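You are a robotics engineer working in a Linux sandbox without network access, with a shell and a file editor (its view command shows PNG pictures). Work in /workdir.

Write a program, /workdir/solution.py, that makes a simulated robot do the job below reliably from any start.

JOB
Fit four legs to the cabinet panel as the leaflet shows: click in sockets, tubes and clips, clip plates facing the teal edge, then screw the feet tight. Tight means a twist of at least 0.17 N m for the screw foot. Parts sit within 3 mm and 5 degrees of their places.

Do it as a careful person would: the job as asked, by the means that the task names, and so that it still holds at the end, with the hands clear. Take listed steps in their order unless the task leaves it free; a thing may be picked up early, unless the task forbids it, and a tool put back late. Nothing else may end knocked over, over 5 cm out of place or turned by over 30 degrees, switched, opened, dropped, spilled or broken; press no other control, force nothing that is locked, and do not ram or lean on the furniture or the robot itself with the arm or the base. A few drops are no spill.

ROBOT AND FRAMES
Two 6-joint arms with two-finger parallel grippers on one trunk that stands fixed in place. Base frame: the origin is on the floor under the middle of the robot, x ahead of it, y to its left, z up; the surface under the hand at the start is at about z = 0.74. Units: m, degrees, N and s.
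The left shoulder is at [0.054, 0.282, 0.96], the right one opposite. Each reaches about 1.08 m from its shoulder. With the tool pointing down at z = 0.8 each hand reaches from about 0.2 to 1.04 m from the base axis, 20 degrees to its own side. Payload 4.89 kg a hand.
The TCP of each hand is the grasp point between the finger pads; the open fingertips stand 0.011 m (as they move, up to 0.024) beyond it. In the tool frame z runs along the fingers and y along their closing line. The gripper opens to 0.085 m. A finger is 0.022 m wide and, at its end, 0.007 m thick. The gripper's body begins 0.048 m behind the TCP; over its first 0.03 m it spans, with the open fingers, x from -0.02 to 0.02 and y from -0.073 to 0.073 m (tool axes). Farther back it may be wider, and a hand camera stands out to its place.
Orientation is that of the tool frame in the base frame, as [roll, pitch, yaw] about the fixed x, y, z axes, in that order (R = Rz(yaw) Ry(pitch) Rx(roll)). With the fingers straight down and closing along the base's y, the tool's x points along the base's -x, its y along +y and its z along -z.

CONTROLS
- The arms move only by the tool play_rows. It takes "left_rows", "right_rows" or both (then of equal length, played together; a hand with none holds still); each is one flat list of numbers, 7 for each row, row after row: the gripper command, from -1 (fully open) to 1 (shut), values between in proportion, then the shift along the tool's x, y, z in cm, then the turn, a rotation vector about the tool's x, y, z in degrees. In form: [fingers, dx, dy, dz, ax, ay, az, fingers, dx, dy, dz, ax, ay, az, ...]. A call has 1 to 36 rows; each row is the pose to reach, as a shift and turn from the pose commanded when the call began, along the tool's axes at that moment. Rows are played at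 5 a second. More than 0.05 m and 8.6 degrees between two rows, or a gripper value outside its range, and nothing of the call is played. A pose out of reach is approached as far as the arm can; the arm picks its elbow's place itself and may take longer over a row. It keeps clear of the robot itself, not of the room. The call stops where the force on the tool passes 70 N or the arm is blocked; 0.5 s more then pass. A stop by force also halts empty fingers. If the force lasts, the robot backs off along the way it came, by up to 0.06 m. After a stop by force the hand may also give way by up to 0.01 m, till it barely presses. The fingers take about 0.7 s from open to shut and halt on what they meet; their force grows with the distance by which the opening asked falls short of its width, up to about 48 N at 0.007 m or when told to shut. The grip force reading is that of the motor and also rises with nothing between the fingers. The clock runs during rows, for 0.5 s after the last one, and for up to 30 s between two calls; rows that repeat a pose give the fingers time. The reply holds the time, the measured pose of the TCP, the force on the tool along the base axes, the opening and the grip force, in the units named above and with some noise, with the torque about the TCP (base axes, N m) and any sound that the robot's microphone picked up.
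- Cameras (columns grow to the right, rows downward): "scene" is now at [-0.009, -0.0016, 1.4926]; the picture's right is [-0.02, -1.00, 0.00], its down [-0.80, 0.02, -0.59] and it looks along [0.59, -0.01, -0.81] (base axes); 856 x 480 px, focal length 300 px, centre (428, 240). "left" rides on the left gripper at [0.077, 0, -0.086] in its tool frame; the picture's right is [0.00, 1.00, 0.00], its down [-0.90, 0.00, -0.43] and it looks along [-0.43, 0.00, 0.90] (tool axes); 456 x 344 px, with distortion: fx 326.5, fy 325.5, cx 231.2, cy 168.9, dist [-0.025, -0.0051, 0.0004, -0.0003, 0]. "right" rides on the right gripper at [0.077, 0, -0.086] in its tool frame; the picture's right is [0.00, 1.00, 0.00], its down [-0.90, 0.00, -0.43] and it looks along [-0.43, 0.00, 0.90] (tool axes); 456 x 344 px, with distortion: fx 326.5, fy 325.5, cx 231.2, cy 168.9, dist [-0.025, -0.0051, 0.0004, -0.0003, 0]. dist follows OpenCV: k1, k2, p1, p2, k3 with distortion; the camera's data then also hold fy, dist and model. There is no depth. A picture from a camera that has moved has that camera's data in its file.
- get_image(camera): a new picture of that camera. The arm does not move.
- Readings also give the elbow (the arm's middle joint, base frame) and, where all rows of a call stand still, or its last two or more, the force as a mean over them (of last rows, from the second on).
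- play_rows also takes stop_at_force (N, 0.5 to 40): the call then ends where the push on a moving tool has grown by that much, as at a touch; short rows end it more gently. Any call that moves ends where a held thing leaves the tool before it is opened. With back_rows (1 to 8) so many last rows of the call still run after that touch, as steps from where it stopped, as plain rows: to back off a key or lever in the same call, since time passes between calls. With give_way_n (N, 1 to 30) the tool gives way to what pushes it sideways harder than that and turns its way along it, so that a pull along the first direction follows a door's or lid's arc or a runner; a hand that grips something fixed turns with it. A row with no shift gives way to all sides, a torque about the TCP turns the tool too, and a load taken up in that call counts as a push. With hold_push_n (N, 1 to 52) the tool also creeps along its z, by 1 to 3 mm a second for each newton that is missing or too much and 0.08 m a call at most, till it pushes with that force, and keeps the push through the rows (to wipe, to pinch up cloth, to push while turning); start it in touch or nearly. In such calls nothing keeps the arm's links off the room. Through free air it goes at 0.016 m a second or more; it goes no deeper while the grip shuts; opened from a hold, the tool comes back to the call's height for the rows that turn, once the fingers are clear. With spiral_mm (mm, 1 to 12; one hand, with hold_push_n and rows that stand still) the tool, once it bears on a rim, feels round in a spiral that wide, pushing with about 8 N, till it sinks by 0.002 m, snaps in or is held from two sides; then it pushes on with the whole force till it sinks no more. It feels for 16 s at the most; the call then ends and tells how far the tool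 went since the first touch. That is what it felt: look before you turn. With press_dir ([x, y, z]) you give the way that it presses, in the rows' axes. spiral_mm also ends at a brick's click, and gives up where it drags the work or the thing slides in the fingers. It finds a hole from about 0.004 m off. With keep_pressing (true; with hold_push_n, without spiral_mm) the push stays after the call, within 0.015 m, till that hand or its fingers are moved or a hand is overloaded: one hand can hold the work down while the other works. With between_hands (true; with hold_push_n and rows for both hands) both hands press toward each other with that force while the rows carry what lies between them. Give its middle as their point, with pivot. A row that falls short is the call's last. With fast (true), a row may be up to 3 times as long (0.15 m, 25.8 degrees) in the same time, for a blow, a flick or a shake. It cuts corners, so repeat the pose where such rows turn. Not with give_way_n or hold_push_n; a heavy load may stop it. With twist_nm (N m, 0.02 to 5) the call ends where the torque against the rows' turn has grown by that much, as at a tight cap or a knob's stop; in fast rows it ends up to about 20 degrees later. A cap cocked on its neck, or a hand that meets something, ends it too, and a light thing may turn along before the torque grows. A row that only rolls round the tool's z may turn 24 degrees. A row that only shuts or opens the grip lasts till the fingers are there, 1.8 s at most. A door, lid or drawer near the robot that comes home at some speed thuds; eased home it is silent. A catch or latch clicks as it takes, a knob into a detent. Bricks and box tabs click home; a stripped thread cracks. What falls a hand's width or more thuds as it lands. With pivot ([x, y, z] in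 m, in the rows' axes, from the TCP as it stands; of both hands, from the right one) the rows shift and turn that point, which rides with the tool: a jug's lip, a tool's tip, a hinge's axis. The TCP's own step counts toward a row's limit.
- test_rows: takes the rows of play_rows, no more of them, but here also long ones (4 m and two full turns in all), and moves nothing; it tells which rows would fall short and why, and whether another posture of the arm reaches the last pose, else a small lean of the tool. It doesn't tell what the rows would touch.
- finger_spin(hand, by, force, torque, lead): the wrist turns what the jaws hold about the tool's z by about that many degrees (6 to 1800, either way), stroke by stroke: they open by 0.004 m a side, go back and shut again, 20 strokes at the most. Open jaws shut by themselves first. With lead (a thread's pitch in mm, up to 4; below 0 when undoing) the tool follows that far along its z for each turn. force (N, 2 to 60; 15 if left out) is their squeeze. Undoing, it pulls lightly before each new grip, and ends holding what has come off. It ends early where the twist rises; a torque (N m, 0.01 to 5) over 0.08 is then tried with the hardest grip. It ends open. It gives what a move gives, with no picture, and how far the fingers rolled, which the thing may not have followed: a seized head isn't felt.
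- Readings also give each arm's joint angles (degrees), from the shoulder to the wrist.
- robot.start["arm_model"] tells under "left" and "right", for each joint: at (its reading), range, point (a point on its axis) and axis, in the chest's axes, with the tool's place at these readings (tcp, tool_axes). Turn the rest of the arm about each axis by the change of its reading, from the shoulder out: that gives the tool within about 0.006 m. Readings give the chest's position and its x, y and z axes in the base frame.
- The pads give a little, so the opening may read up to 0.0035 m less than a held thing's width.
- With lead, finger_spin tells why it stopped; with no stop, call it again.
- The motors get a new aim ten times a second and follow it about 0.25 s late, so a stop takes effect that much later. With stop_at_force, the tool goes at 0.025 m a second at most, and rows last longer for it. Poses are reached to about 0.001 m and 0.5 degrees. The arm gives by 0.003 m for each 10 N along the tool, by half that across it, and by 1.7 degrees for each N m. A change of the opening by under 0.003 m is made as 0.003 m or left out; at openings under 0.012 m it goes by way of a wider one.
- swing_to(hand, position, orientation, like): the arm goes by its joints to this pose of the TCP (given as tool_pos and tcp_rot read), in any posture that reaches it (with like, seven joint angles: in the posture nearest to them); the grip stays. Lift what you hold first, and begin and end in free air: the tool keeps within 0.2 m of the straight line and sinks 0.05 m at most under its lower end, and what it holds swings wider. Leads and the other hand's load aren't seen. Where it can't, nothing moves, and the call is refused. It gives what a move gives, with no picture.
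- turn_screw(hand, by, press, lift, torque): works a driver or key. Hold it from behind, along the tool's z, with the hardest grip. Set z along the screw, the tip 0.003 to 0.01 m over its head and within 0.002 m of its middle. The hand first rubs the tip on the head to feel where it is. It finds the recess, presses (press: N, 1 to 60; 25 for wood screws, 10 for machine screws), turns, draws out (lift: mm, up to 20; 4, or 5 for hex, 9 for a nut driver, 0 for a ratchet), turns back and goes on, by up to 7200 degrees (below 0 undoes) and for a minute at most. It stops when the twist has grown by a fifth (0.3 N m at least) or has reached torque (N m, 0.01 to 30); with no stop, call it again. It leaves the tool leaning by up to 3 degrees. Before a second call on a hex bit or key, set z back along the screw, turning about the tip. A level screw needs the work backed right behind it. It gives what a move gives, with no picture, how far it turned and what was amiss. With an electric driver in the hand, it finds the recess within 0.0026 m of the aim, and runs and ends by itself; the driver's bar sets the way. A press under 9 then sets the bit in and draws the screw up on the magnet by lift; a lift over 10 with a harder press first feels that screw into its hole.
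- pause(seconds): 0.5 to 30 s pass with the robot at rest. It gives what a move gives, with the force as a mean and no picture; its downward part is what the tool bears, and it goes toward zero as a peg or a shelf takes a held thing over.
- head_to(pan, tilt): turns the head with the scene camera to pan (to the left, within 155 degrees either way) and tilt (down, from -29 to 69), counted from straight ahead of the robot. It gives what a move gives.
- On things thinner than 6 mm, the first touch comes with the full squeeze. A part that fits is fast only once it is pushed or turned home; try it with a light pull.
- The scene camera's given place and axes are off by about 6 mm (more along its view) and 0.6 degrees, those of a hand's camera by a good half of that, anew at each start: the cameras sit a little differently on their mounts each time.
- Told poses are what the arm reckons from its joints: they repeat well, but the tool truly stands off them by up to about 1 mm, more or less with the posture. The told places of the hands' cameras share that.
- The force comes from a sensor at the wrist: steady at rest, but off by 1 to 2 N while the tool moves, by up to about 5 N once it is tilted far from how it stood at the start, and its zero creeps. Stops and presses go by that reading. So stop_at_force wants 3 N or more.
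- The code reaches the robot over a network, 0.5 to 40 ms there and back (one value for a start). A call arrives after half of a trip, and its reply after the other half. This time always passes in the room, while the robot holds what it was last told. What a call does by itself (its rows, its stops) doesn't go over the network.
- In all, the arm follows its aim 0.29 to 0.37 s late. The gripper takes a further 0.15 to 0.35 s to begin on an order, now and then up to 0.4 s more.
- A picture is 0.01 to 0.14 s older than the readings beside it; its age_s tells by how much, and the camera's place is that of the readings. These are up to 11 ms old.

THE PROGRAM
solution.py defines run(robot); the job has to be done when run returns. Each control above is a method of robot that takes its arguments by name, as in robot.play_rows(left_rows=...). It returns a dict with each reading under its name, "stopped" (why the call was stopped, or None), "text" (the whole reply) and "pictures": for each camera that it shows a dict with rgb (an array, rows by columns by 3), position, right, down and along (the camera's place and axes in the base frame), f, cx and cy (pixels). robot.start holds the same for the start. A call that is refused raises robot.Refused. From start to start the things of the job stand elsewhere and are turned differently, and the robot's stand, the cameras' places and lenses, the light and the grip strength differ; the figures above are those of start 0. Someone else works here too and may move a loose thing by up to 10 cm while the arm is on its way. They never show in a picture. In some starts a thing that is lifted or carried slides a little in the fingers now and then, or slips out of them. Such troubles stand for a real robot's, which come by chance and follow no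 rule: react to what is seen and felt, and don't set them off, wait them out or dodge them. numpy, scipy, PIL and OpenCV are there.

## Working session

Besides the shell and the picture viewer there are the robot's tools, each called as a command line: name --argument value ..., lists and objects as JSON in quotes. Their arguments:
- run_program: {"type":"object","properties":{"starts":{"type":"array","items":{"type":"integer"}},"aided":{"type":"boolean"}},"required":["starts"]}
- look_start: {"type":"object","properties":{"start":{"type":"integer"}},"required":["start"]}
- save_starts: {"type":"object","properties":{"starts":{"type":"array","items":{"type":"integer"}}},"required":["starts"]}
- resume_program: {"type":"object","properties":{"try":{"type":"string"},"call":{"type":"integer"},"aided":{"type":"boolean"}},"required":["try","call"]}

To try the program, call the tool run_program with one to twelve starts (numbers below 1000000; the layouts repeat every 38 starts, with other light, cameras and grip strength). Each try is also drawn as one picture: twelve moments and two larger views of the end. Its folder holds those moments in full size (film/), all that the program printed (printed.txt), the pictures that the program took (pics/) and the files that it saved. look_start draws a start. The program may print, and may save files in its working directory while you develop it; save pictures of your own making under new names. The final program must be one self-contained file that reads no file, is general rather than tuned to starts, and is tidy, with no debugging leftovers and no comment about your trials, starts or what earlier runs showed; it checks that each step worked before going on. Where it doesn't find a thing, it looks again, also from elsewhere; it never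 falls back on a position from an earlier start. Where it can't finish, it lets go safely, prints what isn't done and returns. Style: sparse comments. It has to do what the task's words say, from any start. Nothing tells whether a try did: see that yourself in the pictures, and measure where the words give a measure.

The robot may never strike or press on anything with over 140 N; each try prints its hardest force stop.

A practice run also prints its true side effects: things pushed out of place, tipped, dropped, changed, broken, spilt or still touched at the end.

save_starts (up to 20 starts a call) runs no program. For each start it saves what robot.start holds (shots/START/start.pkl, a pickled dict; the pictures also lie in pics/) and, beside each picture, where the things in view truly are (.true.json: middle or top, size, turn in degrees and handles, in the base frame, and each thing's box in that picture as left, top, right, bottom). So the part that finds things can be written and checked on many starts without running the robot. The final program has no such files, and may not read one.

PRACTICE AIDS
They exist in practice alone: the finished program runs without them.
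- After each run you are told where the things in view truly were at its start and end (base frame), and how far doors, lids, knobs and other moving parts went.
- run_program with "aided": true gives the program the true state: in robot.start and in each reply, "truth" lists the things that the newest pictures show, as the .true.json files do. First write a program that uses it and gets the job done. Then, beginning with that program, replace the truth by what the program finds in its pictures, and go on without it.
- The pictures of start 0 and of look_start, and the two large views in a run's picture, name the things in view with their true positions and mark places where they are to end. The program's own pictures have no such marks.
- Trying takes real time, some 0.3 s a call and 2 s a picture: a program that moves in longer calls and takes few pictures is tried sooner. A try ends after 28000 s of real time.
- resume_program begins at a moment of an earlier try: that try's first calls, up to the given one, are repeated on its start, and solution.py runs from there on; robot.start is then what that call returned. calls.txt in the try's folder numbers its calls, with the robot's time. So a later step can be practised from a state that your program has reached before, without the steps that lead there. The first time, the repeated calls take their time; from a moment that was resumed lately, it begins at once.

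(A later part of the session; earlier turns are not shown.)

```bash
cd /workdir && ls && wc -l src/*.py exp_lib.py && cat src/a_base.py src/b_shapes.py
```

```text
__pycache__
data
exp_lib.py
lib0.py
pics
runs
shots
solution.py
src
start0
tmp
  108 src/a_base.py
  143 src/a_old.py
  145 src/b_shapes.py
  221 src/c_vision.py
  165 src/d_parts.py
   54 exp_lib.py
  836 total
import itertools

import cv2
import numpy as np
from scipy import ndimage
from scipy.optimize import least_squares
from scipy.spatial.transform import Rotation

UP = np.array([0.0, 0.0, 1.0])
DOWN = np.diag([-1.0, 1.0, -1.0])
OPEN = 0.085
TABLE = 0.74
PANEL_TOP = TABLE + 0.018
HOLES = np.array([[-0.105, -0.0725, 0], [0.105, -0.0725, 0], [0.105, 0.0725, 0], [-0.105, 0.0725, 0]])


class Trouble(Exception):
    pass


def unit(v):
    v = np.asarray(v, float)
    return v / np.maximum(np.linalg.norm(v, axis=-1, keepdims=True), 1e-12)


def turn(vector):
    return Rotation.from_rotvec(vector, degrees=True).as_matrix()


def turn_of(matrix):
    return Rotation.from_matrix(matrix).as_rotvec(degrees=True)


def yawed(angle):
    return turn([0, 0, angle])


def heading(angle):
    return np.array([np.cos(np.radians(angle)), np.sin(np.radians(angle)), 0.0])


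def wrap(angle):
    return (angle + 180.0) % 360.0 - 180.0


def angle_between(a, b):
    return float(np.degrees(np.arccos(np.clip(unit(a) @ unit(b), -1, 1))))


def across(axis):
    u = unit(np.cross(axis, UP if abs(axis[2]) < 0.9 else [0.0, 1.0, 0.0]))
    return u, np.cross(axis, u)


def tip_reach(opening):
    """How far the fingertips stand beyond the TCP."""
    return min(0.024, np.sqrt(0.05715 ** 2 - (opening / 2 - 0.005) ** 2) - 0.032)


class Kinematics:
    """Closed-form model of one arm in its elbow-up posture; angles in degrees."""

    def __init__(self, model, chest):
        point, axis = np.array(model["point"]) + chest, np.array(model["axis"])
        self.base, self.sign = point[0], np.sign(axis[0, 2])
        flat = point - np.outer((point - self.base) @ axis[1], axis[1])
        self.upper = np.linalg.norm(flat[3] - flat[1])
        self.fore = np.linalg.norm(flat[4] - flat[3])
        self.offset = (point[5] - self.base) @ axis[1]
        self.wrist = abs((point[6] - point[5]) @ axis[5])
        self.tool = abs((np.array(model["tcp"]) + chest - point[5]) @ axis[6])
        self.limits = np.delete(np.array(model["range"]), 2, axis=0)
        self.limits[4] = 12.0, 168.0

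    def inverse(self, p, R):
        """Joint angles for poses, and the least distance to a joint's limit."""
        p, R = np.reshape(p, (-1, 3)), np.reshape(R, (-1, 3, 3))
        z = R[:, :, 2]
        w = p - self.tool * z - self.base
        far = np.maximum(np.hypot(w[:, 0], w[:, 1]), abs(self.offset) + 1e-6)
        pan = np.arctan2(w[:, 1], w[:, 0]) - np.arcsin(self.offset / far)
        out = np.stack([np.cos(pan), np.sin(pan), 0 * pan], 1)
        side = np.cross(UP, out)
        a = unit(np.cross(z, side))
        r, h = ((w - self.wrist * a) * out).sum(1), (w - self.wrist * a)[:, 2]
        cos = (r * r + h * h - self.upper ** 2 - self.fore ** 2) / (2 * self.upper * self.fore)
        elbow = np.arccos(np.clip(cos, -1, 1))
        lift = np.arctan2(r, h) - np.arctan2(self.fore * np.sin(elbow), self.upper + self.fore * np.cos(elbow))
        pitch = np.arctan2(-a[:, 2], (a * out).sum(1))
        swing = np.arccos(np.clip(self.sign * (z * side).sum(1), -1, 1))
        roll = np.arctan2((np.cross(-a, R[:, :, 0]) * z).sum(1), (-a * R[:, :, 0]).sum(1))
        q = np.degrees(np.stack([self.sign * pan, lift, elbow, lift + elbow - pitch, swing, self.sign * roll], 1))
        return q, np.minimum(q - self.limits[:, 0], self.limits[:, 1] - q).min(1)

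    def forward(self, q):
        """Tool poses and the joints' places (shoulder, elbow, wrists) for joint angles."""
        pan, lift, elbow, bend, swing, roll = np.radians(np.reshape(q, (-1, 6))).T[:, :, None]
        out = np.hstack([np.cos(pan), self.sign * np.sin(pan), 0 * pan])
        side = np.cross(UP, out)
        ray = lambda t: np.sin(t) * out + np.cos(t) * UP
        knee = self.base + self.upper * ray(lift)
        first = knee + self.fore * ray(lift + elbow)
        second = first + self.offset * side
        a = ray(lift + elbow - bend + np.pi / 2)
        third = second + self.wrist * a
        z = self.sign * np.cos(swing) * side + np.sin(swing) * np.cross(side, a)
        x = -np.cos(roll) * a - self.sign * np.sin(roll) * np.cross(z, a)
        return third + self.tool * z, np.stack([x, np.cross(z, x), z], 2), np.stack([knee, first, second, third], 1)
from a_base import *  # DEV


def box_distance(points, half):
    d = np.abs(points) - half
    return np.linalg.norm(np.maximum(d, 0), axis=-1) + np.minimum(d.max(-1), 0)


def corners(low, high):
    return np.array([[x, y, z] for x in (low[0], high[0]) for y in (low[1], high[1]) for z in (low[2], high[2])])


def circle(radius, height, count):
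    a = np.arange(count) * 2 * np.pi / count
    return np.stack([radius * np.cos(a), radius * np.sin(a), np.full(count, float(height))], 1)


class Shape:
    """A part turned about its z (up when fitted), about its middle; given in mm from its lower end."""

    def __init__(self, name, tone, outline, rings, walls, lumps, blocks=()):
        self.name, self.tone = name, tone
        outline = np.array(outline, float)
        self.half, self.radius = outline[:, 1].max() / 2000, outline[:, 0].max() / 1000
        place = lambda rows: [np.reshape(row, (-1, 2)) / 1000 - [0, self.half] for row in rows]
        self.walls = place(walls)
        self.blocks = [(np.array(low) / 1000, np.array(high) / 1000) for low, high in blocks]
        solid = np.zeros((400, 800), np.uint8)
        for sign in (1, -1):
            cv2.fillPoly(solid, [np.round(outline * [4 * sign, 4] + [400, 40]).astype(np.int32)], 1)
        field = ndimage.distance_transform_edt(1 - solid) - ndimage.distance_transform_edt(solid)
        self.field = (field[:, 400:] / 4000).astype(np.float32)
        points, tangents = [], []
        for r, z in place([rings])[0]:
            points.append(circle(r, z, int(r * 2000)))
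            tangents.append(unit(np.cross(UP, points[-1])))
        self.lumps = [np.vstack([circle(r, z, 20) for r, z in lump]) for lump in place(lumps)]
        if outline[:, 0].min() > 0:
            rims = np.stack([circle(r, z, 12) for r, z in place([outline])[0]], 1)
            self.lumps = [np.vstack([rims[k - 1], rims[k]]) for k in range(12)]
        for low, high in self.blocks:
            self.lumps.append(corners(low, high))
            for a, b in itertools.combinations(self.lumps[-1], 2):
                if np.count_nonzero(a != b) == 1:
                    n = int(np.linalg.norm(b - a) / 0.003) + 1
                    points.append(a + (np.arange(n)[:, None] + 0.5) / n * (b - a))
                    tangents.append(np.tile(unit(b - a), (n, 1)))
        self.points, self.tangents = np.vstack(points), np.vstack(tangents)
        self.hull = np.vstack(self.lumps)
        self.cuts = np.cumsum([len(lump) for lump in self.lumps])[:-1]
        self.size = np.linalg.norm(self.hull, axis=1).max()

    def distance(self, points):
        col = np.hypot(points[..., 0], points[..., 1]) * 4000
        row = (points[..., 2] + self.half) * 4000 + 40
        c, r = np.minimum(col, 399), np.clip(row, 0, 399)
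        d = self.field[(r + 0.5).astype(int), (c + 0.5).astype(int)] + np.hypot(col - c, row - r) / 4000
        for low, high in self.blocks:
            d = np.minimum(d, box_distance(points - (low + high) / 2, (high - low) / 2))
        return d

    def edges(self, eye):
        """Edge points seen from eye, their sideways directions, and whether they lie on the outline."""
        points, tangents = [self.points], [self.tangents]
        far, bearing = max(np.hypot(eye[0], eye[1]), 1e-6), np.arctan2(eye[1], eye[0])
        for (r0, z0), (r1, z1) in self.walls:
            cos = (r0 + (r1 - r0) * (eye[2] - z0) / (z1 - z0)) / far
            n = int((z1 - z0) / 0.002) + 1
            for a in bearing + np.arccos(cos) * np.array([1, -1]) if abs(cos) < 0.97 else ():
                low, high = (np.array([r * np.cos(a), r * np.sin(a), z]) for r, z in ((r0, z0), (r1, z1)))
                points.append(low + (np.arange(n)[:, None] + 0.5) / n * (high - low))
                tangents.append(np.tile(unit(high - low), (n, 1)))
        points, tangents = np.vstack(points), np.vstack(tangents)
        ray = unit(eye - points)
        side = np.cross(ray, tangents)
        steps = np.geomspace(0.0012, 2 * self.size, 22)[:, None, None]
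        seen = (self.distance(points + steps * ray).min(0) > -0.0005) & (np.linalg.norm(side, axis=1) > 0.3)
        points, ray, side = points[seen], ray[seen], unit(side[seen])
        steps = np.r_[-steps[::2], np.zeros((1, 1, 1)), steps[::2]]
        free = [self.distance(points + s * 0.0012 * side + steps * ray).min(0) > 0 for s in (1, -1)]
        return points, np.where(free[1][:, None], -side, side), free[0] != free[1]


SOCKET = Shape("socket", "dark",
               outline=[(0, 0), (5.5, 0), (6.7, 1.5), (6.7, 12), (28, 12), (28, 15.5), (20.8, 15.5), (19.8, 38),
                        (16, 38), (16, 19), (0, 19)],
               rings=[(6.3, 0.4), (28, 12), (28, 15.5), (19.8, 38), (16, 38)],
               walls=[[(6.7, 1.5), (6.7, 12)], [(28, 12), (28, 15.5)], [(20.1, 30), (19.8, 38)]],
               lumps=[[(6.7, 0), (6.7, 12)], [(28, 12), (28, 15.5)], [(23, 15.5), (19.8, 38)]])
TUBE = Shape("tube", "blue",
             outline=[(0, 0), (14, 0), (15, 1.5), (15, 31), (18, 31), (18, 34), (15, 34), (15, 76), (12, 76),
                      (12, 62), (0, 62)],
             rings=[(14.6, 0.3), (18, 31), (18, 34), (15, 76), (12, 76)],
             walls=[[(15, 2), (15, 30)], [(18, 31), (18, 34)], [(15, 35), (15, 76)]],
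             lumps=[[(15, 0), (15, 76)], [(18, 31), (18, 34)]])
FOOT = Shape("foot", "dark",
             outline=[(0, 0), (8, 0), (9, 1.5), (9, 23), (15, 23), (15, 28), (21, 28), (25.3, 31.5), (25.3, 41),
                      (24, 42), (0, 42)],
             rings=[(8.5, 0.3), (15, 23), (21, 28), (25.3, 31.5), (25.1, 41.5), (19.5, 42)],
             walls=[[(9, 1.5), (9, 23)], [(15, 23), (15, 26.5)], [(25.3, 31.5), (25.3, 41)]],
             lumps=[[(9, 0), (9, 23)], [(15, 23), (15, 28)], [(21, 28), (25.3, 31.5)], [(25.3, 31.5), (25.3, 42)]])
CLIP = Shape("clip", "yellow",
             outline=[(15.7, 0), (19.5, 0), (19.5, 18), (15.7, 18)],
             rings=[(19.5, 0), (19.5, 18), (15.7, 0), (15.7, 18)],
             walls=[[(19.5, 0), (19.5, 18)]],
             lumps=[],
             blocks=[((18, -6, -7), (27.5, 6, 7)), ((27.5, -17.5, -9), (30.5, 17.5, 9))])


class Part:
    """A shape at a pose."""

    def __init__(self, shape, p, R, score=0.0):
        self.shape, self.p, self.R, self.score = shape, np.array(p, float), R, score

    @property
    def axis(self):
        return self.R[:, 2]

    def placed(self, points):
        return self.p + points @ self.R.T

    def distance(self, points):
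        return self.shape.distance((points - self.p) @ self.R)

    def carried(self, p, R):
        return Part(self.shape, p + R @ self.p, R @ self.R, self.score)

    def seen_from(self, p, R):
        return self.carried(-R.T @ p, R.T)


def frame_of(axis):
    return np.stack([*across(unit(axis)), unit(axis)], 1)


def hand_lumps(opening):
    """Convex pieces of the fingers and their links, in the tool's frame."""
    h, t = opening / 2, tip_reach(opening)
    link = [(h + 0.001, t - 0.040), (h + 0.014, t - 0.040), (h + 0.032, t - 0.048), (0.069, -0.076), (0.069, -0.09),
            (0.007, -0.08)]
    lumps = [corners((-0.011, h, t - 0.038), (0.011, h + 0.0075, t)),
             corners((-0.008, h + 0.007, t - 0.042), (0.008, h + 0.0135, t - 0.006)),
             np.array([[x, y, z] for x in (-0.0195, 0.0195) for y, z in link])]
    return lumps + [lump * [1, -1, 1] for lump in lumps]
```

```bash
cd /workdir && cat src/c_vision.py src/d_parts.py
```

```text
from b_shapes import *  # DEV


def sample(image, pixels):
    pixels = np.asarray(pixels, np.float32)
    rows = pixels.reshape(-1, pixels.shape[-2], 2)
    return cv2.remap(image, rows, None, cv2.INTER_LINEAR, borderMode=cv2.BORDER_REPLICATE).reshape(pixels.shape[:-1])


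def fill_hull(image, pixels, value):
    hull = cv2.convexHull(np.round(np.clip(pixels, -3000, 3000) * 16).astype(np.int32))
    cv2.fillConvexPoly(image, hull, value, shift=4)


def camera_pose(picture):
    axes = np.array([picture["right"], picture["down"], picture["along"]], float).T
    return np.array(picture["position"], float), Rotation.from_matrix(axes).as_matrix()


class View:
    """A picture, the pose of its camera, and how much each pixel looks like each material."""

    def __init__(self, picture, neutral=0.0):
        rgb = picture["rgb"].astype(np.float32)
        self.focal = np.array([picture["f"], picture.get("fy", picture["f"])])
        self.centre = np.array([picture["cx"], picture["cy"]])
        self.dist = np.array(picture.get("dist", np.zeros(5)), float)
        self.told = self.position, self.axes = camera_pose(picture)
        self.size = np.array(rgb.shape[1::-1])
        self.gray = cv2.GaussianBlur(rgb.mean(2), (0, 0), 0.7)
        log = np.log(cv2.GaussianBlur(rgb, (0, 0), 1.0) + 4)
        self.blue = log[..., 2] - (log[..., 0] + log[..., 1]) / 2
        self.green = log[..., 1] - log[..., 0]
        self.neutral, self.tones = neutral, {}
        self.clear = np.ones(self.gray.shape, np.uint8)

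    def correct(self, fix):
        self.position, self.axes = self.told[0] + self.told[1] @ fix[:3], self.told[1] @ turn(fix[3:6])

    def cover(self, lumps, margin=2):
        mask = np.zeros_like(self.clear)
        for lump in lumps:
            fill_hull(mask, self.project(lump), 1)
        self.clear &= 1 - cv2.dilate(mask, np.ones((2 * margin + 1,) * 2, np.uint8))

    def project(self, points):
        c = (np.asarray(points) - self.position) @ self.axes
        n = np.clip(c[..., :2] / np.maximum(c[..., 2:], 1e-3), -3, 3)
        k1, k2, p1, p2, k3 = self.dist
        x, y = n[..., 0], n[..., 1]
        r = np.minimum(x * x + y * y, 1.5)
        gain = 1 + r * (k1 + r * (k2 + r * k3))
        bent = np.stack([x * gain + 2 * p1 * x * y + p2 * (r + 2 * x * x),
                         y * gain + 2 * p2 * x * y + p1 * (r + 2 * y * y)], -1)
        return bent * self.focal + self.centre

    def on_level(self, pixels, z):
        n = ((np.asarray(pixels, float) - self.centre) / self.focal).reshape(-1, 1, 2)
        n = cv2.undistortPoints(n, np.eye(3), self.dist).reshape(-1, 2)
        rays = np.c_[n, np.ones(len(n))] @ self.axes.T
        return self.position + rays * (z - self.position[2]) / np.minimum(rays[:, 2:], -1e-3)

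    def shows(self, pixels, margin=2):
        inside = ((pixels >= margin) & (pixels <= self.size - 1 - margin)).all(-1)
        at = np.clip(pixels + 0.5, 0, self.size - 1).astype(int)
        return inside & (self.clear[at[..., 1], at[..., 0]] > 0)

    def tone(self, name):
        """From -1 to 1: how much each pixel looks dark, blue, yellow or like wood."""
        if name not in self.tones:
            blue = self.blue - self.neutral
            wood = (blue < -0.2) & (self.gray > 55) & (self.clear > 0)
            level = np.median(self.gray[wood]) if wood.mean() > 0.03 else 0.6 * np.percentile(self.gray, 80)
            gray = self.gray / level
            if name == "wood":
                tone = np.tanh((-0.17 - blue) / 0.06)
            elif name == "yellow":
                tone = np.minimum(np.tanh((-0.62 - blue) / 0.12), np.tanh((self.green - 0.36 * blue - 0.03) / 0.06))
            elif name == "dark":
                tone = np.tanh((0.72 + np.clip(blue + 0.12, -0.3, 0) * 1.3 - gray) / 0.1)
            else:
                tone = np.tanh((blue - 0.026) / 0.02)
                tone = np.where(blue > -0.1, np.maximum(tone, np.clip((0.8 - gray) * 6, -1, 0.1)), tone)
                tone = np.minimum(tone, np.clip((gray - 0.55) * 6, -0.3, 1))
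            self.tones[name] = tone.astype(np.float32)
        return self.tones[name]


def find_holes(view):
    """Middles of the round holes in bright surfaces, taken at the panel's level."""
    size = int(view.focal[0] * 0.028 / (view.position[2] - PANEL_TOP)) | 1
    ground = cv2.morphologyEx(view.gray, cv2.MORPH_CLOSE, np.ones((size, size), np.uint8))
    mask = (view.gray < 0.72 * ground) & (ground > 0.6 * np.percentile(ground, 97))
    _, _, stats, middles = cv2.connectedComponentsWithStats(mask.astype(np.uint8))
    spokes, radii, found = circle(1, 0, 24), np.arange(0.004, 0.012, 0.0001), []
    design = np.c_[spokes[:, :2], np.ones(24)]
    for area, middle in zip(stats[1:, 4], middles[1:]):
        at = view.on_level([middle], PANEL_TOP)[0]
        rim = view.project(at + 0.008 * spokes)
        if not view.shows(rim, 4).all() or not 0.5 < area / (cv2.contourArea(rim.astype(np.float32)) + 1e-6) < 1.7:
            continue
        for _ in range(2):
            profile = sample(view.gray, view.project(at + spokes[:, None] * radii[:, None]))
            r = radii[ndimage.gaussian_filter1d(profile, 6, axis=1, order=1).argmax(1)]
            fit = np.linalg.lstsq(design, r, rcond=None)[0]
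            at = at + [fit[0], fit[1], 0]
        if np.std(r - design @ fit) < 0.0002 + 0.4 * np.linalg.norm(view.position - at) / view.focal[0]:
            found.append(at)
    return np.array(found).reshape(-1, 3)


def fit_flat(model, seen):
    """The shift and yaw that lay the model's points on the seen ones."""
    a, b = (model - model.mean(0))[:, :2] @ [1, 1j], (seen - seen.mean(0))[:, :2] @ [1, 1j]
    yaw = np.degrees(np.angle(np.vdot(a, b)))
    return seen.mean(0) - yawed(yaw) @ model.mean(0), yaw


def find_panel(view):
    """Middle and yaw (but for a half turn) of the panel's pattern of holes, or None."""
    holes, best = find_holes(view), (0.008, None)
    for a, b in itertools.permutations(holes, 2):
        if abs(np.linalg.norm(a - b) - np.linalg.norm(HOLES[0] - HOLES[2])) < 0.015:
            p, yaw = fit_flat(HOLES[[0, 2]], np.array([a, b]))
            gaps = np.linalg.norm((p + HOLES @ yawed(yaw).T)[:, None] - holes, axis=2)
            if gaps.min(1).max() < best[0]:
                best = gaps.min(1).max(), fit_flat(HOLES, holes[gaps.argmin(1)])
    return best[1]


def calibrate(views, p, yaw):
    """A hand camera's offset from its told pose, and the panel's pose, from the holes in several views."""
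    sights = []
    for view in views:
        for hole in find_holes(view):
            gaps = np.linalg.norm(p + HOLES @ yawed(yaw).T - hole, axis=1)
            if gaps.min() < 0.035:
                sights.append((view, gaps.argmin(), view.project(hole)))

    def misses(x):
        holes = [x[6], x[7], PANEL_TOP] + HOLES @ yawed(x[8]).T
        for view in views:
            view.correct(x)
        return np.concatenate([view.project(holes[k]) - at for view, k, at in sights] + [x[:3] * 20, x[3:6] * 0.2])

    if len(sights) < 8:
        return None
    fit = least_squares(misses, [0] * 6 + [p[0], p[1], yaw], loss="soft_l1", f_scale=0.3,
                        x_scale=[0.001] * 3 + [0.1] * 3 + [0.001, 0.001, 0.1])
    if np.median(np.abs(misses(fit.x))) > 0.5:
        return None
    return fit.x[:6], np.array([*fit.x[6:8], PANEL_TOP]), fit.x[8]


def panel_tint(view, p, yaw):
    at = view.project(p + grid(np.linspace(-0.08, 0.08, 9), np.linspace(-0.06, 0.06, 9), [0]) @ yawed(yaw).T)
    return float(np.median(sample(view.blue, at)[view.shows(at)])) + 0.028


def tealness(views, p, yaw):
    """How much greener than the panel the long edge on the side of the panel's -y is."""
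    total = 0.0
    for view in views:
        strip = grid(np.linspace(-0.13, 0.13, 27), np.linspace(-0.13, -0.118, 13), [0]).reshape(27, 13, 3)
        at = view.project(p + strip @ yawed(yaw).T)
        green, seen = sample(view.green, at), view.shows(at).all(1)
        total += np.clip(green.max(1) - green[:, -1] - 0.04, 0, 0.2)[seen].sum()
    return total


def grid(xs, ys, zs):
    return np.stack(np.meshgrid(xs, ys, zs, indexing="ij"), -1).reshape(-1, 3)


def mean_tone(views, name, points, maps=None):
    total, count = 0.0, 0.0
    for k, view in enumerate(views):
        at = view.project(points)
        seen = view.shows(at)
        total, count = total + seen * sample(maps[k] if maps else view.tone(name), at), count + seen
    return total / np.maximum(count, 1), count


def match_furniture(views, points, woody, xs, ys, yaws):
    """The place and yaw at which the points look most like wood where they should, and least elsewhere."""
    def best(places, yaws):
        scores = [mean_tone(views, "wood", places[:, None] + points @ yawed(yaw).T)[0] @ woody for yaw in yaws]
        j, i = np.unravel_index(np.argmax(scores), (len(yaws), len(places)))
        return places[i], yaws[j], scores[j][i] / len(points)

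    p, yaw, score = best(grid(xs, ys, [TABLE]), yaws)
    for step in (0.008, 0.003, 0.001):
        near = np.arange(-2, 3)
        p, yaw, score = best(p + grid(near * step, near * step, [0]), yaw + near * step * 300)
    return p, yaw, score


def outline_points(low, high, z, count):
    xs, ys = np.linspace(low[0], high[0], count), np.linspace(low[1], high[1], count)
    return np.vstack([grid(xs, ys[[0, -1]], [z]), grid(xs[[0, -1]], ys[1:-1], [z])])


BOARD = [((-0.145, -0.13, 0), (0.145, 0.13, 0.012)), ((-0.095, -0.1, 0), (-0.045, 0.1, 0.026)),
         ((0.075, -0.1, 0), (0.125, 0.1, 0.036))]


def find_board(views, xs, ys, yaws):
    points, woody = [], []
    for (low, high), sign in zip(BOARD, (-1, 1, 1)):
        for inset in (0.004, 0.012, -0.004, -0.012):
            points.append(outline_points(np.add(low, inset), np.subtract(high, inset), high[2], 5))
            woody += [sign * np.sign(inset)] * len(points[-1])
    return match_furniture(views, np.vstack(points), np.array(woody), xs, ys, yaws)


def find_leaflet(views, xs, ys):
    face = lambda sides, zs: grid([0], sides, zs) @ np.array([[1, 0, 0], [0, 1, 0], [0.364, 0, 1]]) - [0.096, 0, 0]
    paper = np.vstack([face(np.linspace(-0.2, 0.2, 15), [0.008, 0.025]), face([-0.2, 0.2], np.arange(0.04, 0.13, 0.02))])
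    wood = np.vstack([grid([-0.104, -0.12], np.linspace(-0.2, 0.2, 15), [0]), face([-0.225, 0.225], np.arange(0, 0.13, 0.02))])
    woody = np.r_[-np.ones(len(paper)), np.ones(len(wood))]
    return match_furniture(views, np.vstack([paper, wood]), woody, xs, ys, np.arange(-24, 25, 4))
from c_vision import *  # DEV


def silhouette(shape, pixels, size):
    mask = np.zeros(size[::-1], np.uint8)
    for lump in np.split(pixels, shape.cuts):
        fill_hull(mask, lump, 1)
    return mask


def attitudes(shape):
    if shape is CLIP:
        return [yawed(a) @ turn([0, tilt, 0]) @ yawed(spin) for a in range(0, 360, 20)
                for tilt, spin in ((0, 0), (90, 0), (90, 70), (90, 180))]
    tilts = {SOCKET: (28, 60, 85, 110, 145), TUBE: (50, 74, 90), FOOT: (30, 59, 90, 120, 152)}[shape]
    return [np.eye(3), turn([0, 180, 0])] + [yawed(a) @ turn([0, tilt, 0]) for tilt in tilts for a in range(0, 360, 20)]


def propose(shape, views, spot, span, keep=3):
    """Poses near a spot at which the shape's silhouettes cover the most of its tone."""
    cell = 0.0016
    shifts = grid(np.arange(-span, span + 1e-6, 0.002), np.arange(-span, span + 1e-6, 0.002), np.arange(-0.018, 0.03, 0.003))
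    inner = int(1.25 * shape.size / cell)
    outer = inner + int((span + 0.025) / cell)
    patches = []
    for view in views:
        middle, scale = view.project(spot), view.focal[0] * cell / ((spot - view.position) @ view.axes[:, 2])
        if scale > 0 and view.shows(middle):
            warp = np.c_[np.eye(2) * scale, middle - outer * scale]
            patch = cv2.warpAffine(view.tone(shape.tone) * view.clear, warp, (2 * outer + 1,) * 2,
                                   flags=cv2.INTER_LINEAR | cv2.WARP_INVERSE_MAP)
            at = np.clip((view.project(spot + shifts) - middle) / scale + outer - inner + 0.5, 0, 2 * (outer - inner))
            patches.append((view, middle, scale, patch, at.astype(int)))
    found = []
    for R in attitudes(shape) if patches else ():
        total = 0.0
        for view, middle, scale, patch, at in patches:
            pixels = (view.project(spot + shape.hull @ R.T) - middle) / scale + inner
            mask = silhouette(shape, pixels, (2 * inner + 1,) * 2).astype(np.float32)
            total = total + cv2.matchTemplate(patch, mask, cv2.TM_CCORR)[at[:, 1], at[:, 0]]
        sunk = spot[2] + shifts[:, 2] + (shape.hull @ R[2]).min() < TABLE - 0.003
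        k = np.where(sunk, -np.inf, total).argmax()
        found.append(Part(shape, spot + shifts[k], R, total[k]))
    chosen = []
    for part in sorted(found, key=lambda part: -part.score):
        if len(chosen) < keep and all(twist_between(part, other) > 35 for other in chosen):
            chosen.append(part)
    return chosen + [flipped(part) for part in chosen if shape is TUBE and not any(
        twist_between(flipped(part), other) < 20 for other in chosen)]


def flipped(part):
    return Part(part.shape, part.p, part.R @ turn([180, 0, 0]), part.score)


def twist_between(a, b):
    tilt = angle_between(a.axis, b.axis)
    return max(min(tilt, 180 - tilt), angle_between(a.R[:, 0], b.R[:, 0])) if a.shape is CLIP else tilt


def edge_profiles(part, view, offsets):
    """The part's visible edge points, their normals in the picture, and the edge strength along these."""
    points, side, outline = part.shape.edges((view.position - part.p) @ part.R)
    points, side = part.placed(points), side @ part.R.T
    at = view.project(points)
    seen = view.shows(at, 3)
    points, at, outline = points[seen], at[seen], outline[seen]
    normal = unit(view.project(points + 0.0005 * side[seen]) - at)
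    if not len(points):
        return points, normal, np.zeros((0, len(offsets))), outline
    line = at[:, None] + offsets[:, None] * normal[:, None]
    along = normal[:, None, ::-1] * [1, -1]

    def step(image):
        ahead, behind = (sum(sample(image, line + s * normal[:, None] + t * along) for t in (-1, 1)) / 2 for s in (1, -1))
        return ahead - behind, (ahead + behind) / 2

    rise, level = step(view.gray)
    rise = rise / (level.mean(1, keepdims=True) + 30)
    tint = step(view.blue)[0] * np.clip(level / 80, 0, 1) ** 2
    if part.shape.tone == "dark":
        border = np.maximum(rise, -0.3 * rise)
    elif part.shape.tone == "blue":
        border = 0.6 * np.abs(rise) + np.clip(-2 * tint, 0, 0.3)
    else:
        border = 0.4 * np.abs(rise) + np.maximum(0.5 * tint, 0)
    return points, normal, np.where(outline[:, None], border, np.abs(rise)), outline


def refine(part, views, reaches=(0.004, 0.003, 0.002, 0.0012), hold=None):
    """Moves the part's edges onto the pictures' edges; hold(part) gives further equations on the step."""
    for reach in reaches:
        rows, misses, weights = [], [], []
        for view in views:
            depth = np.linalg.norm(part.p - view.position) / view.focal[0]
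            width = max(1.5, reach / depth)
            offsets = np.arange(-int(3 * width), int(3 * width) + 1) * 0.5
            points, normal, strength, _ = edge_profiles(part, view, offsets)
            if len(points) < 5:
                continue
            peak = (strength[:, 1:-1] >= strength[:, :-2]) & (strength[:, 1:-1] > strength[:, 2:])
            k = (np.sqrt(np.abs(strength[:, 1:-1])) * peak * np.exp(-0.5 * (offsets[1:-1] / width) ** 2)).argmax(1) + 1
            a, b, c = (strength[np.arange(len(k)), k + j] for j in (-1, 0, 1))
            shift = offsets[k] + 0.5 * np.clip(0.5 * (a - c) / np.minimum(a - 2 * b + c, -1e-6), -0.5, 0.5)
            at = view.project(points)
            slope = np.stack([((view.project(points + 1e-4 * e) - at) * normal).sum(1) / 1e-4 for e in np.eye(3)], 1)
            rows.append(np.c_[slope, np.cross(points - part.p, slope)] * depth)
            misses.append(shift * depth)
            weights.append(np.clip(b / 0.12, 0, 1) ** 2 * peak.any(1) / (0.0003 + 0.5 * depth) ** 2 / 8)
        if not rows:
            break
        J, miss, weight = np.vstack(rows), np.concatenate(misses), np.concatenate(weights)
        A, target = hold(part) if hold else (np.zeros((0, 6)), np.zeros(0))
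        stiff, step = np.diag([1 / 0.01 ** 2] * 3 + [1 / 0.3 ** 2] * 3) + A.T @ A, np.zeros(6)
        for scale in (1.0, 0.5, 0.35, 0.3):
            w = weight / (1 + ((miss - J @ step) / (scale * reach)) ** 2) ** 2
            step = np.linalg.solve((J.T * w) @ J + stiff, (J.T * w) @ miss + A.T @ target)
        part = Part(part.shape, part.p + step[:3], turn(np.degrees(step[3:])) @ part.R)
    return part


def support(part, views):
    """Shares of the outline and of the inner edges that the pictures bear out, and the mean tone inside."""
    found, outlines, tones = [], [], []
    offsets = np.arange(-6, 7) * 0.5
    for view in views:
        _, _, strength, outline = edge_profiles(part, view, offsets)
        near, wide = strength[:, 4:9].max(1, initial=0), strength.max(1, initial=0)
        found.append(np.clip(near / np.where(outline, 0.12, 0.08), 0, 1) * (near / np.maximum(wide, 1e-6)) ** 2)
        outlines.append(outline)
        if len(outline):
            mask = silhouette(part.shape, view.project(part.placed(part.shape.hull)), view.size) & view.clear
            tones.append(view.tone(part.shape.tone)[mask > 0])
    found, outline = np.concatenate(found), np.concatenate(outlines)
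    if outline.sum() < 15:
        return 0.0, 0.0, -1.0
    return found[outline].mean(), found[~outline].sum() / max(10, (~outline).sum()), np.concatenate(tones).mean()


def rate(part, views, ground=None):
    outline, inner, tone = support(part, views)
    part.score = 0.55 * outline + 0.3 * inner + 0.15 * tone
    if ground:
        part.score -= min(0.2, 25 * max(0.0, abs(ground(part.placed(part.shape.hull)).min()) - 0.002))
    return part


def identify(shapes, views, spot, ground, span=0.014):
    """The likely parts at a spot, the best first."""
    parts = [rate(refine(part, views), views, ground) for shape in shapes for part in propose(shape, views, spot, span)]
    return sorted(parts, key=lambda part: -part.score)


def spots_of(tone, views, xs, ys):
    """Places at the parts' height where the views agree on a tone, the strongest first."""
    maps = []
    for view in views:
        blur = 0.007 * view.focal[0] / (view.position[2] - TABLE)
        maps.append(cv2.GaussianBlur(np.maximum(view.tone(tone), 0) * view.clear, (0, 0), blur))
    levels = TABLE + np.array([0.018, 0.033, 0.05, 0.08] if tone == "blue" else [0.018, 0.033])
    points = grid(xs, ys, levels).reshape(len(xs), -1, 3)
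    value, count = mean_tone(views, tone, points, maps)
    value = cv2.GaussianBlur((value * count / (count + 0.3)).reshape(len(xs), len(ys), -1).max(2), (0, 0), 1.2)
    peaks = np.argwhere((value == ndimage.maximum_filter(value, 7)) & (value > 0.17))
    return [np.array([xs[i], ys[j], TABLE + 0.028]) for i, j in sorted(peaks, key=lambda ij: -value[tuple(ij)])]
```

```bash
cd /workdir && cat exp_lib.py tmp/t2.py solution.py tmp/grid.py
```

```text
import sys,time,pickle
sys.path.insert(0,'/workdir/src')
from a_old import *
class Arm:
    def __init__(s,rig,name):
        s.rig,s.name,s.w=rig,name,OPEN
        st=rig.robot.start
        s.kin=Kinematics(st['arm_model'][name],np.array(st['chest position']))
    def rd(s,k): return s.rig.state[s.name+'_'+k]
    @property
    def p(s): return np.array(s.rd('tool_pos'))
    @property
    def R(s): return Rotation.from_euler('xyz',s.rd('tcp_rot'),degrees=True).as_matrix()
    def follow(s,poses,**o):
        poses=list(poses)
        while poses:
            p0,R0=s.p,s.R; rows=[]
            while poses and len(rows)<36*7:
                p,R=poses[0]; w=turn_of(R0.T@R)
                if rows and np.linalg.norm(w)>165: break
                rows+=[1-2*s.w/OPEN,*(R0.T@(p-p0)*100),*w]; poses.pop(0)
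            r=s.rig.call('play_rows',**{s.name+'_rows':[float(x) for x in rows]},**o)
            if r['stopped']: break
        return r
    def line(s,p,R=None,step=0.04,hold=0,**o):
        p=np.array(p,float);p0,R0=s.p,s.R; R=R0 if R is None else R; w=turn_of(R0.T@R)
        n=int(max(np.linalg.norm(p-p0)/step,np.linalg.norm(w)/8))+1
        return s.follow([(p0+(p-p0)*t,R0@turn(w*t)) for t in list(np.arange(1,n+1)/n)+[1]*hold],**o)
    def swing(s,p,R):
        q0=s.kin.inverse(s.p,s.R)[0][0]; q1,m=s.kin.inverse(p,R); q1=q1[0]
        assert m[0]>0,(q1,m)
        n=2
        while True:
            P,RR,_=s.kin.forward(q0+np.linspace(0,1,n+1)[:,None]*(q1-q0))
            if np.linalg.norm(np.diff(P,axis=0),axis=1).max()<0.045 and np.linalg.norm(turn_of(RR[1:]@RR[:-1].transpose(0,2,1)),axis=1).max()<8: break
            n+=1
        return s.follow(zip(P[1:],RR[1:]))
    def grip(s,w,n=1):
        s.w=w; return s.follow([(s.p,s.R)]*n)
    def pic(s): return s.rig.robot.get_image(camera=s.name)['pictures'][s.name]
    def campose(s,tgt,al,dist,up):
        al=unit(al); dn=np.array(up,float); dn=unit(dn-al*(dn@al))
        C=unit(np.array([[0,1,0],[-0.902,0,-0.431],[-0.431,0,0.902]]))
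        R=np.array([np.cross(dn,al),dn,al]).T@C
        return np.array(tgt)-al*dist-R@np.array([0.077,0,-0.086]),R
    def st(s,t=''):
        r=s.rig.state
        extra=[l for l in r['text'].split('\n') if not l.startswith(('left_','right_','chest','head','clock','left joints','right joints'))]
        print(t,r['clock'],s.rd('tool_pos'),s.rd('tcp_rot'),'F',s.rd('ft_force'),'T',s.rd('wrist_torque'),'w',s.rd('opening'),s.rd('gripper_force'),'|',r['stopped'],'|',extra)
class Rig:
    def __init__(s,robot):
        s.robot=robot; s.state=robot.start; s.L=Arm(s,'left'); s.R=Arm(s,'right')
    def call(s,n,**k):
        s.state=getattr(s.robot,n)(**k); return s.state
import sys,pickle,time,json; sys.path.insert(0,'src'); sys.path.insert(0,'tmp')
from d_parts import *
from grid import grid as mgrid
cv2.setNumThreads(1)
def rpy(a): return Rotation.from_euler('xyz',a,degrees=True).as_matrix()
def draw(v,parts):
    im=v.im.copy(); im=cv2.resize(im,None,fx=2,fy=2,interpolation=cv2.INTER_CUBIC)
    for part in parts:
        pts,_,o=part.shape.edges((v.position-part.p)@part.R)
        for (x,y),oo in zip(v.project(part.placed(pts)),o):
            cv2.circle(im,(int(2*x+1),int(2*y+1)),0,(0,255,0) if oo else (0,0,255),-1)
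    return im
def load(s):
    D=pickle.load(open(f'data/survey_{s}.pkl','rb')); S=D[0][1]
    v=View(S['pictures']['scene']); p,yaw=find_panel(v); v.neutral=panel_tint(v,p,yaw)
    W={};boxes=[];teal=[0,0]
    for hand,sg in (('left',1),('right',-1)):
        C=[];V=[]
        for d in D[2:]:
            if d[1]!=hand: continue
            w=View(d[2]['pictures'][hand]); w.im=d[2]['pictures'][hand]['rgb'][:,:,::-1].copy(); w.tool=np.array(d[3][hand+'_tool_pos']),rpy(d[3][hand+'_tcp_rot'])
            (C if d[0]=='calib' else V).append(w)
        fix,p2,yaw2=calibrate(C,p,yaw)
        for w in C+V:
            w.correct(fix); w.cover([w.tool[0]+l@w.tool[1].T for l in hand_lumps(OPEN)])
        n=np.median([panel_tint(w,p2,yaw2) for w in C])
        for w in C+V: w.neutral=n
        teal=np.add(teal,[tealness(C,p2,yaw2),tealness(C,p2,yaw2+180)])
        b=find_board([v],np.arange(0.3,0.7,0.015),p[1]+sg*np.arange(0.24,0.45,0.015),np.arange(-15,16,5))
        b=find_board(V,b[0][0]+np.arange(-0.03,0.031,0.01),b[0][1]+np.arange(-0.03,0.031,0.01),[b[1]])
        boxes+=[(b[0],b[1],lo,hi) for lo,hi in BOARD]; W[hand]=(V,b,C)
    if teal[1]>teal[0]: yaw2+=180
    boxes.append((p2,yaw2,(-0.15,-0.1245,-0.018),(0.15,0.1175,0)))
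    def ground(X):
        d=X[...,2]-TABLE
        for c,y,lo,hi in boxes: d=np.minimum(d,box_distance((X-c)@yawed(y)-np.add(lo,hi)/2,np.subtract(hi,lo)/2))
        return d
    P=[t for t in S['truth'] if t['name'][:3]=='cab'][0]
    print('start',s,'teal',teal.round(1),'yaw err',wrap(yaw2-P['yaw']).round(1),'boards',[round(W[h][1][2],2) for h in W])
    return S,W,ground
if __name__=='__main__':
  for s in map(int,sys.argv[1:]):
    S,W,ground=load(s); ims=[]
    for hand in W:
        V,b,C=W[hand]; found=[]
        for tone,shapes in (('yellow',[CLIP]),('dark',[SOCKET,FOOT]),('blue',[TUBE])):
            for spot in spots_of(tone,V,b[0][0]+np.arange(-0.26,0.3,0.004),b[0][1]+np.arange(-0.3,0.3,0.004)):
                t0=time.time()
                if any(f.distance(spot)<0.006 for f in found): continue
                r=identify(shapes,V,spot,ground)
                if not r: continue
                a=r[0]; T=min(S['truth'],key=lambda t:np.linalg.norm(t['centre']-a.p))
                alt=[x for x in r if x.shape is not a.shape or twist_between(x,a)>15]
                ok=T['name'].endswith(a.shape.name) and np.linalg.norm(T['centre']-a.p)<0.012
                print(' ' if ok else '!',a.shape.name,'%.2f'%a.score,np.round(support(a,V),2),'err',((a.p-T['centre'])*1e3).round(),'tilt %.0f/%d'%(angle_between(a.axis,UP),T['tilt']),'alt',[(x.shape.name,round(float(x.score),2),round(angle_between(x.axis,UP))) for x in alt[:1]],'%.1fs'%(time.time()-t0))
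                if a.score>0.45: found.append(a)
        ims+=[draw(v,found) for v in V[1:3]]
    mgrid(ims,2,1)
import sys,os
sys.path.insert(0,'/workdir')
from exp_lib import *
def run(robot):
    t0=time.time()
    g=Rig(robot); L,R=g.L,g.R
    T=robot.start['truth']; out=[('start',robot.start)]
    P=np.array([t for t in T if t['name'][:3]=='cab'][0]['centre'])
    c=np.array([t['centre'] for t in T if t['name'][:3]=='pli'])
    def snap(A,tag,cam,tgt,yaw=0):
        cam=np.array(cam);tgt=np.array(tgt)
        A.swing(*A.campose(tgt,tgt-cam,np.linalg.norm(tgt-cam),heading(yaw)))
        A.line(A.p)
        r=robot.get_image(camera=A.name); out.append((tag,A.name,r,g.state))
    L.swing([0.42,0.55,1.1],DOWN); R.swing([0.42,-0.55,1.1],DOWN)
    out.append(('scene','scene',robot.get_image(camera='scene'),g.state))
    for A,sg in ((L,1),(R,-1)):
        B=np.array([c[:,0].mean()-0.02,c[:,1].mean()+sg*0.32,0.76]); C=np.array([P[0],P[1],0.758])
        for off,yaw in (((-0.10,0,0.27),0),((0,0.10,0.27),-75),((0,-0.10,0.27),75),((0.06,0,0.33),0)):
            snap(A,'calib',C+off,C+0.02*heading(yaw),yaw)
        for cam,tgt in (((0.05,-0.15),(0.04,-0.07)),((0.17,0),(0.13,0)),((0.05,0.17),(0.04,0.09)),((-0.17,0),(-0.03,0))):
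            snap(A,'survey',B+[cam[0],cam[1]*sg,0.37],B+[tgt[0],tgt[1]*sg,0])
        A.swing([0.42,0.55*sg,1.1],DOWN)
    pickle.dump(out,open('survey.pkl','wb'))
    print(time.time()-t0)
import cv2,numpy as np,sys,glob
def grid(files,cols=3,sc=1.4,out='tmp/m.png'):
    ims=[]
    for f in files:
        im=cv2.imread(f) if isinstance(f,str) else f
        im=cv2.resize(im,None,fx=sc,fy=sc,interpolation=cv2.INTER_CUBIC)
        if isinstance(f,str): cv2.putText(im,f.split('/')[-1],(5,15),0,0.5,(0,255,255),1)
        ims.append(im)
    H=max(i.shape[0] for i in ims);W=max(i.shape[1] for i in ims)
    ims=[cv2.copyMakeBorder(i,0,H-i.shape[0],0,W-i.shape[1],0) for i in ims]
    while len(ims)%cols: ims.append(ims[0]*0)
    cv2.imwrite(out,np.vstack([np.hstack(ims[i:i+cols]) for i in range(0,len(ims),cols)]))
if __name__=='__main__':
    grid(sys.argv[3:],int(sys.argv[1]),float(sys.argv[2]))
```

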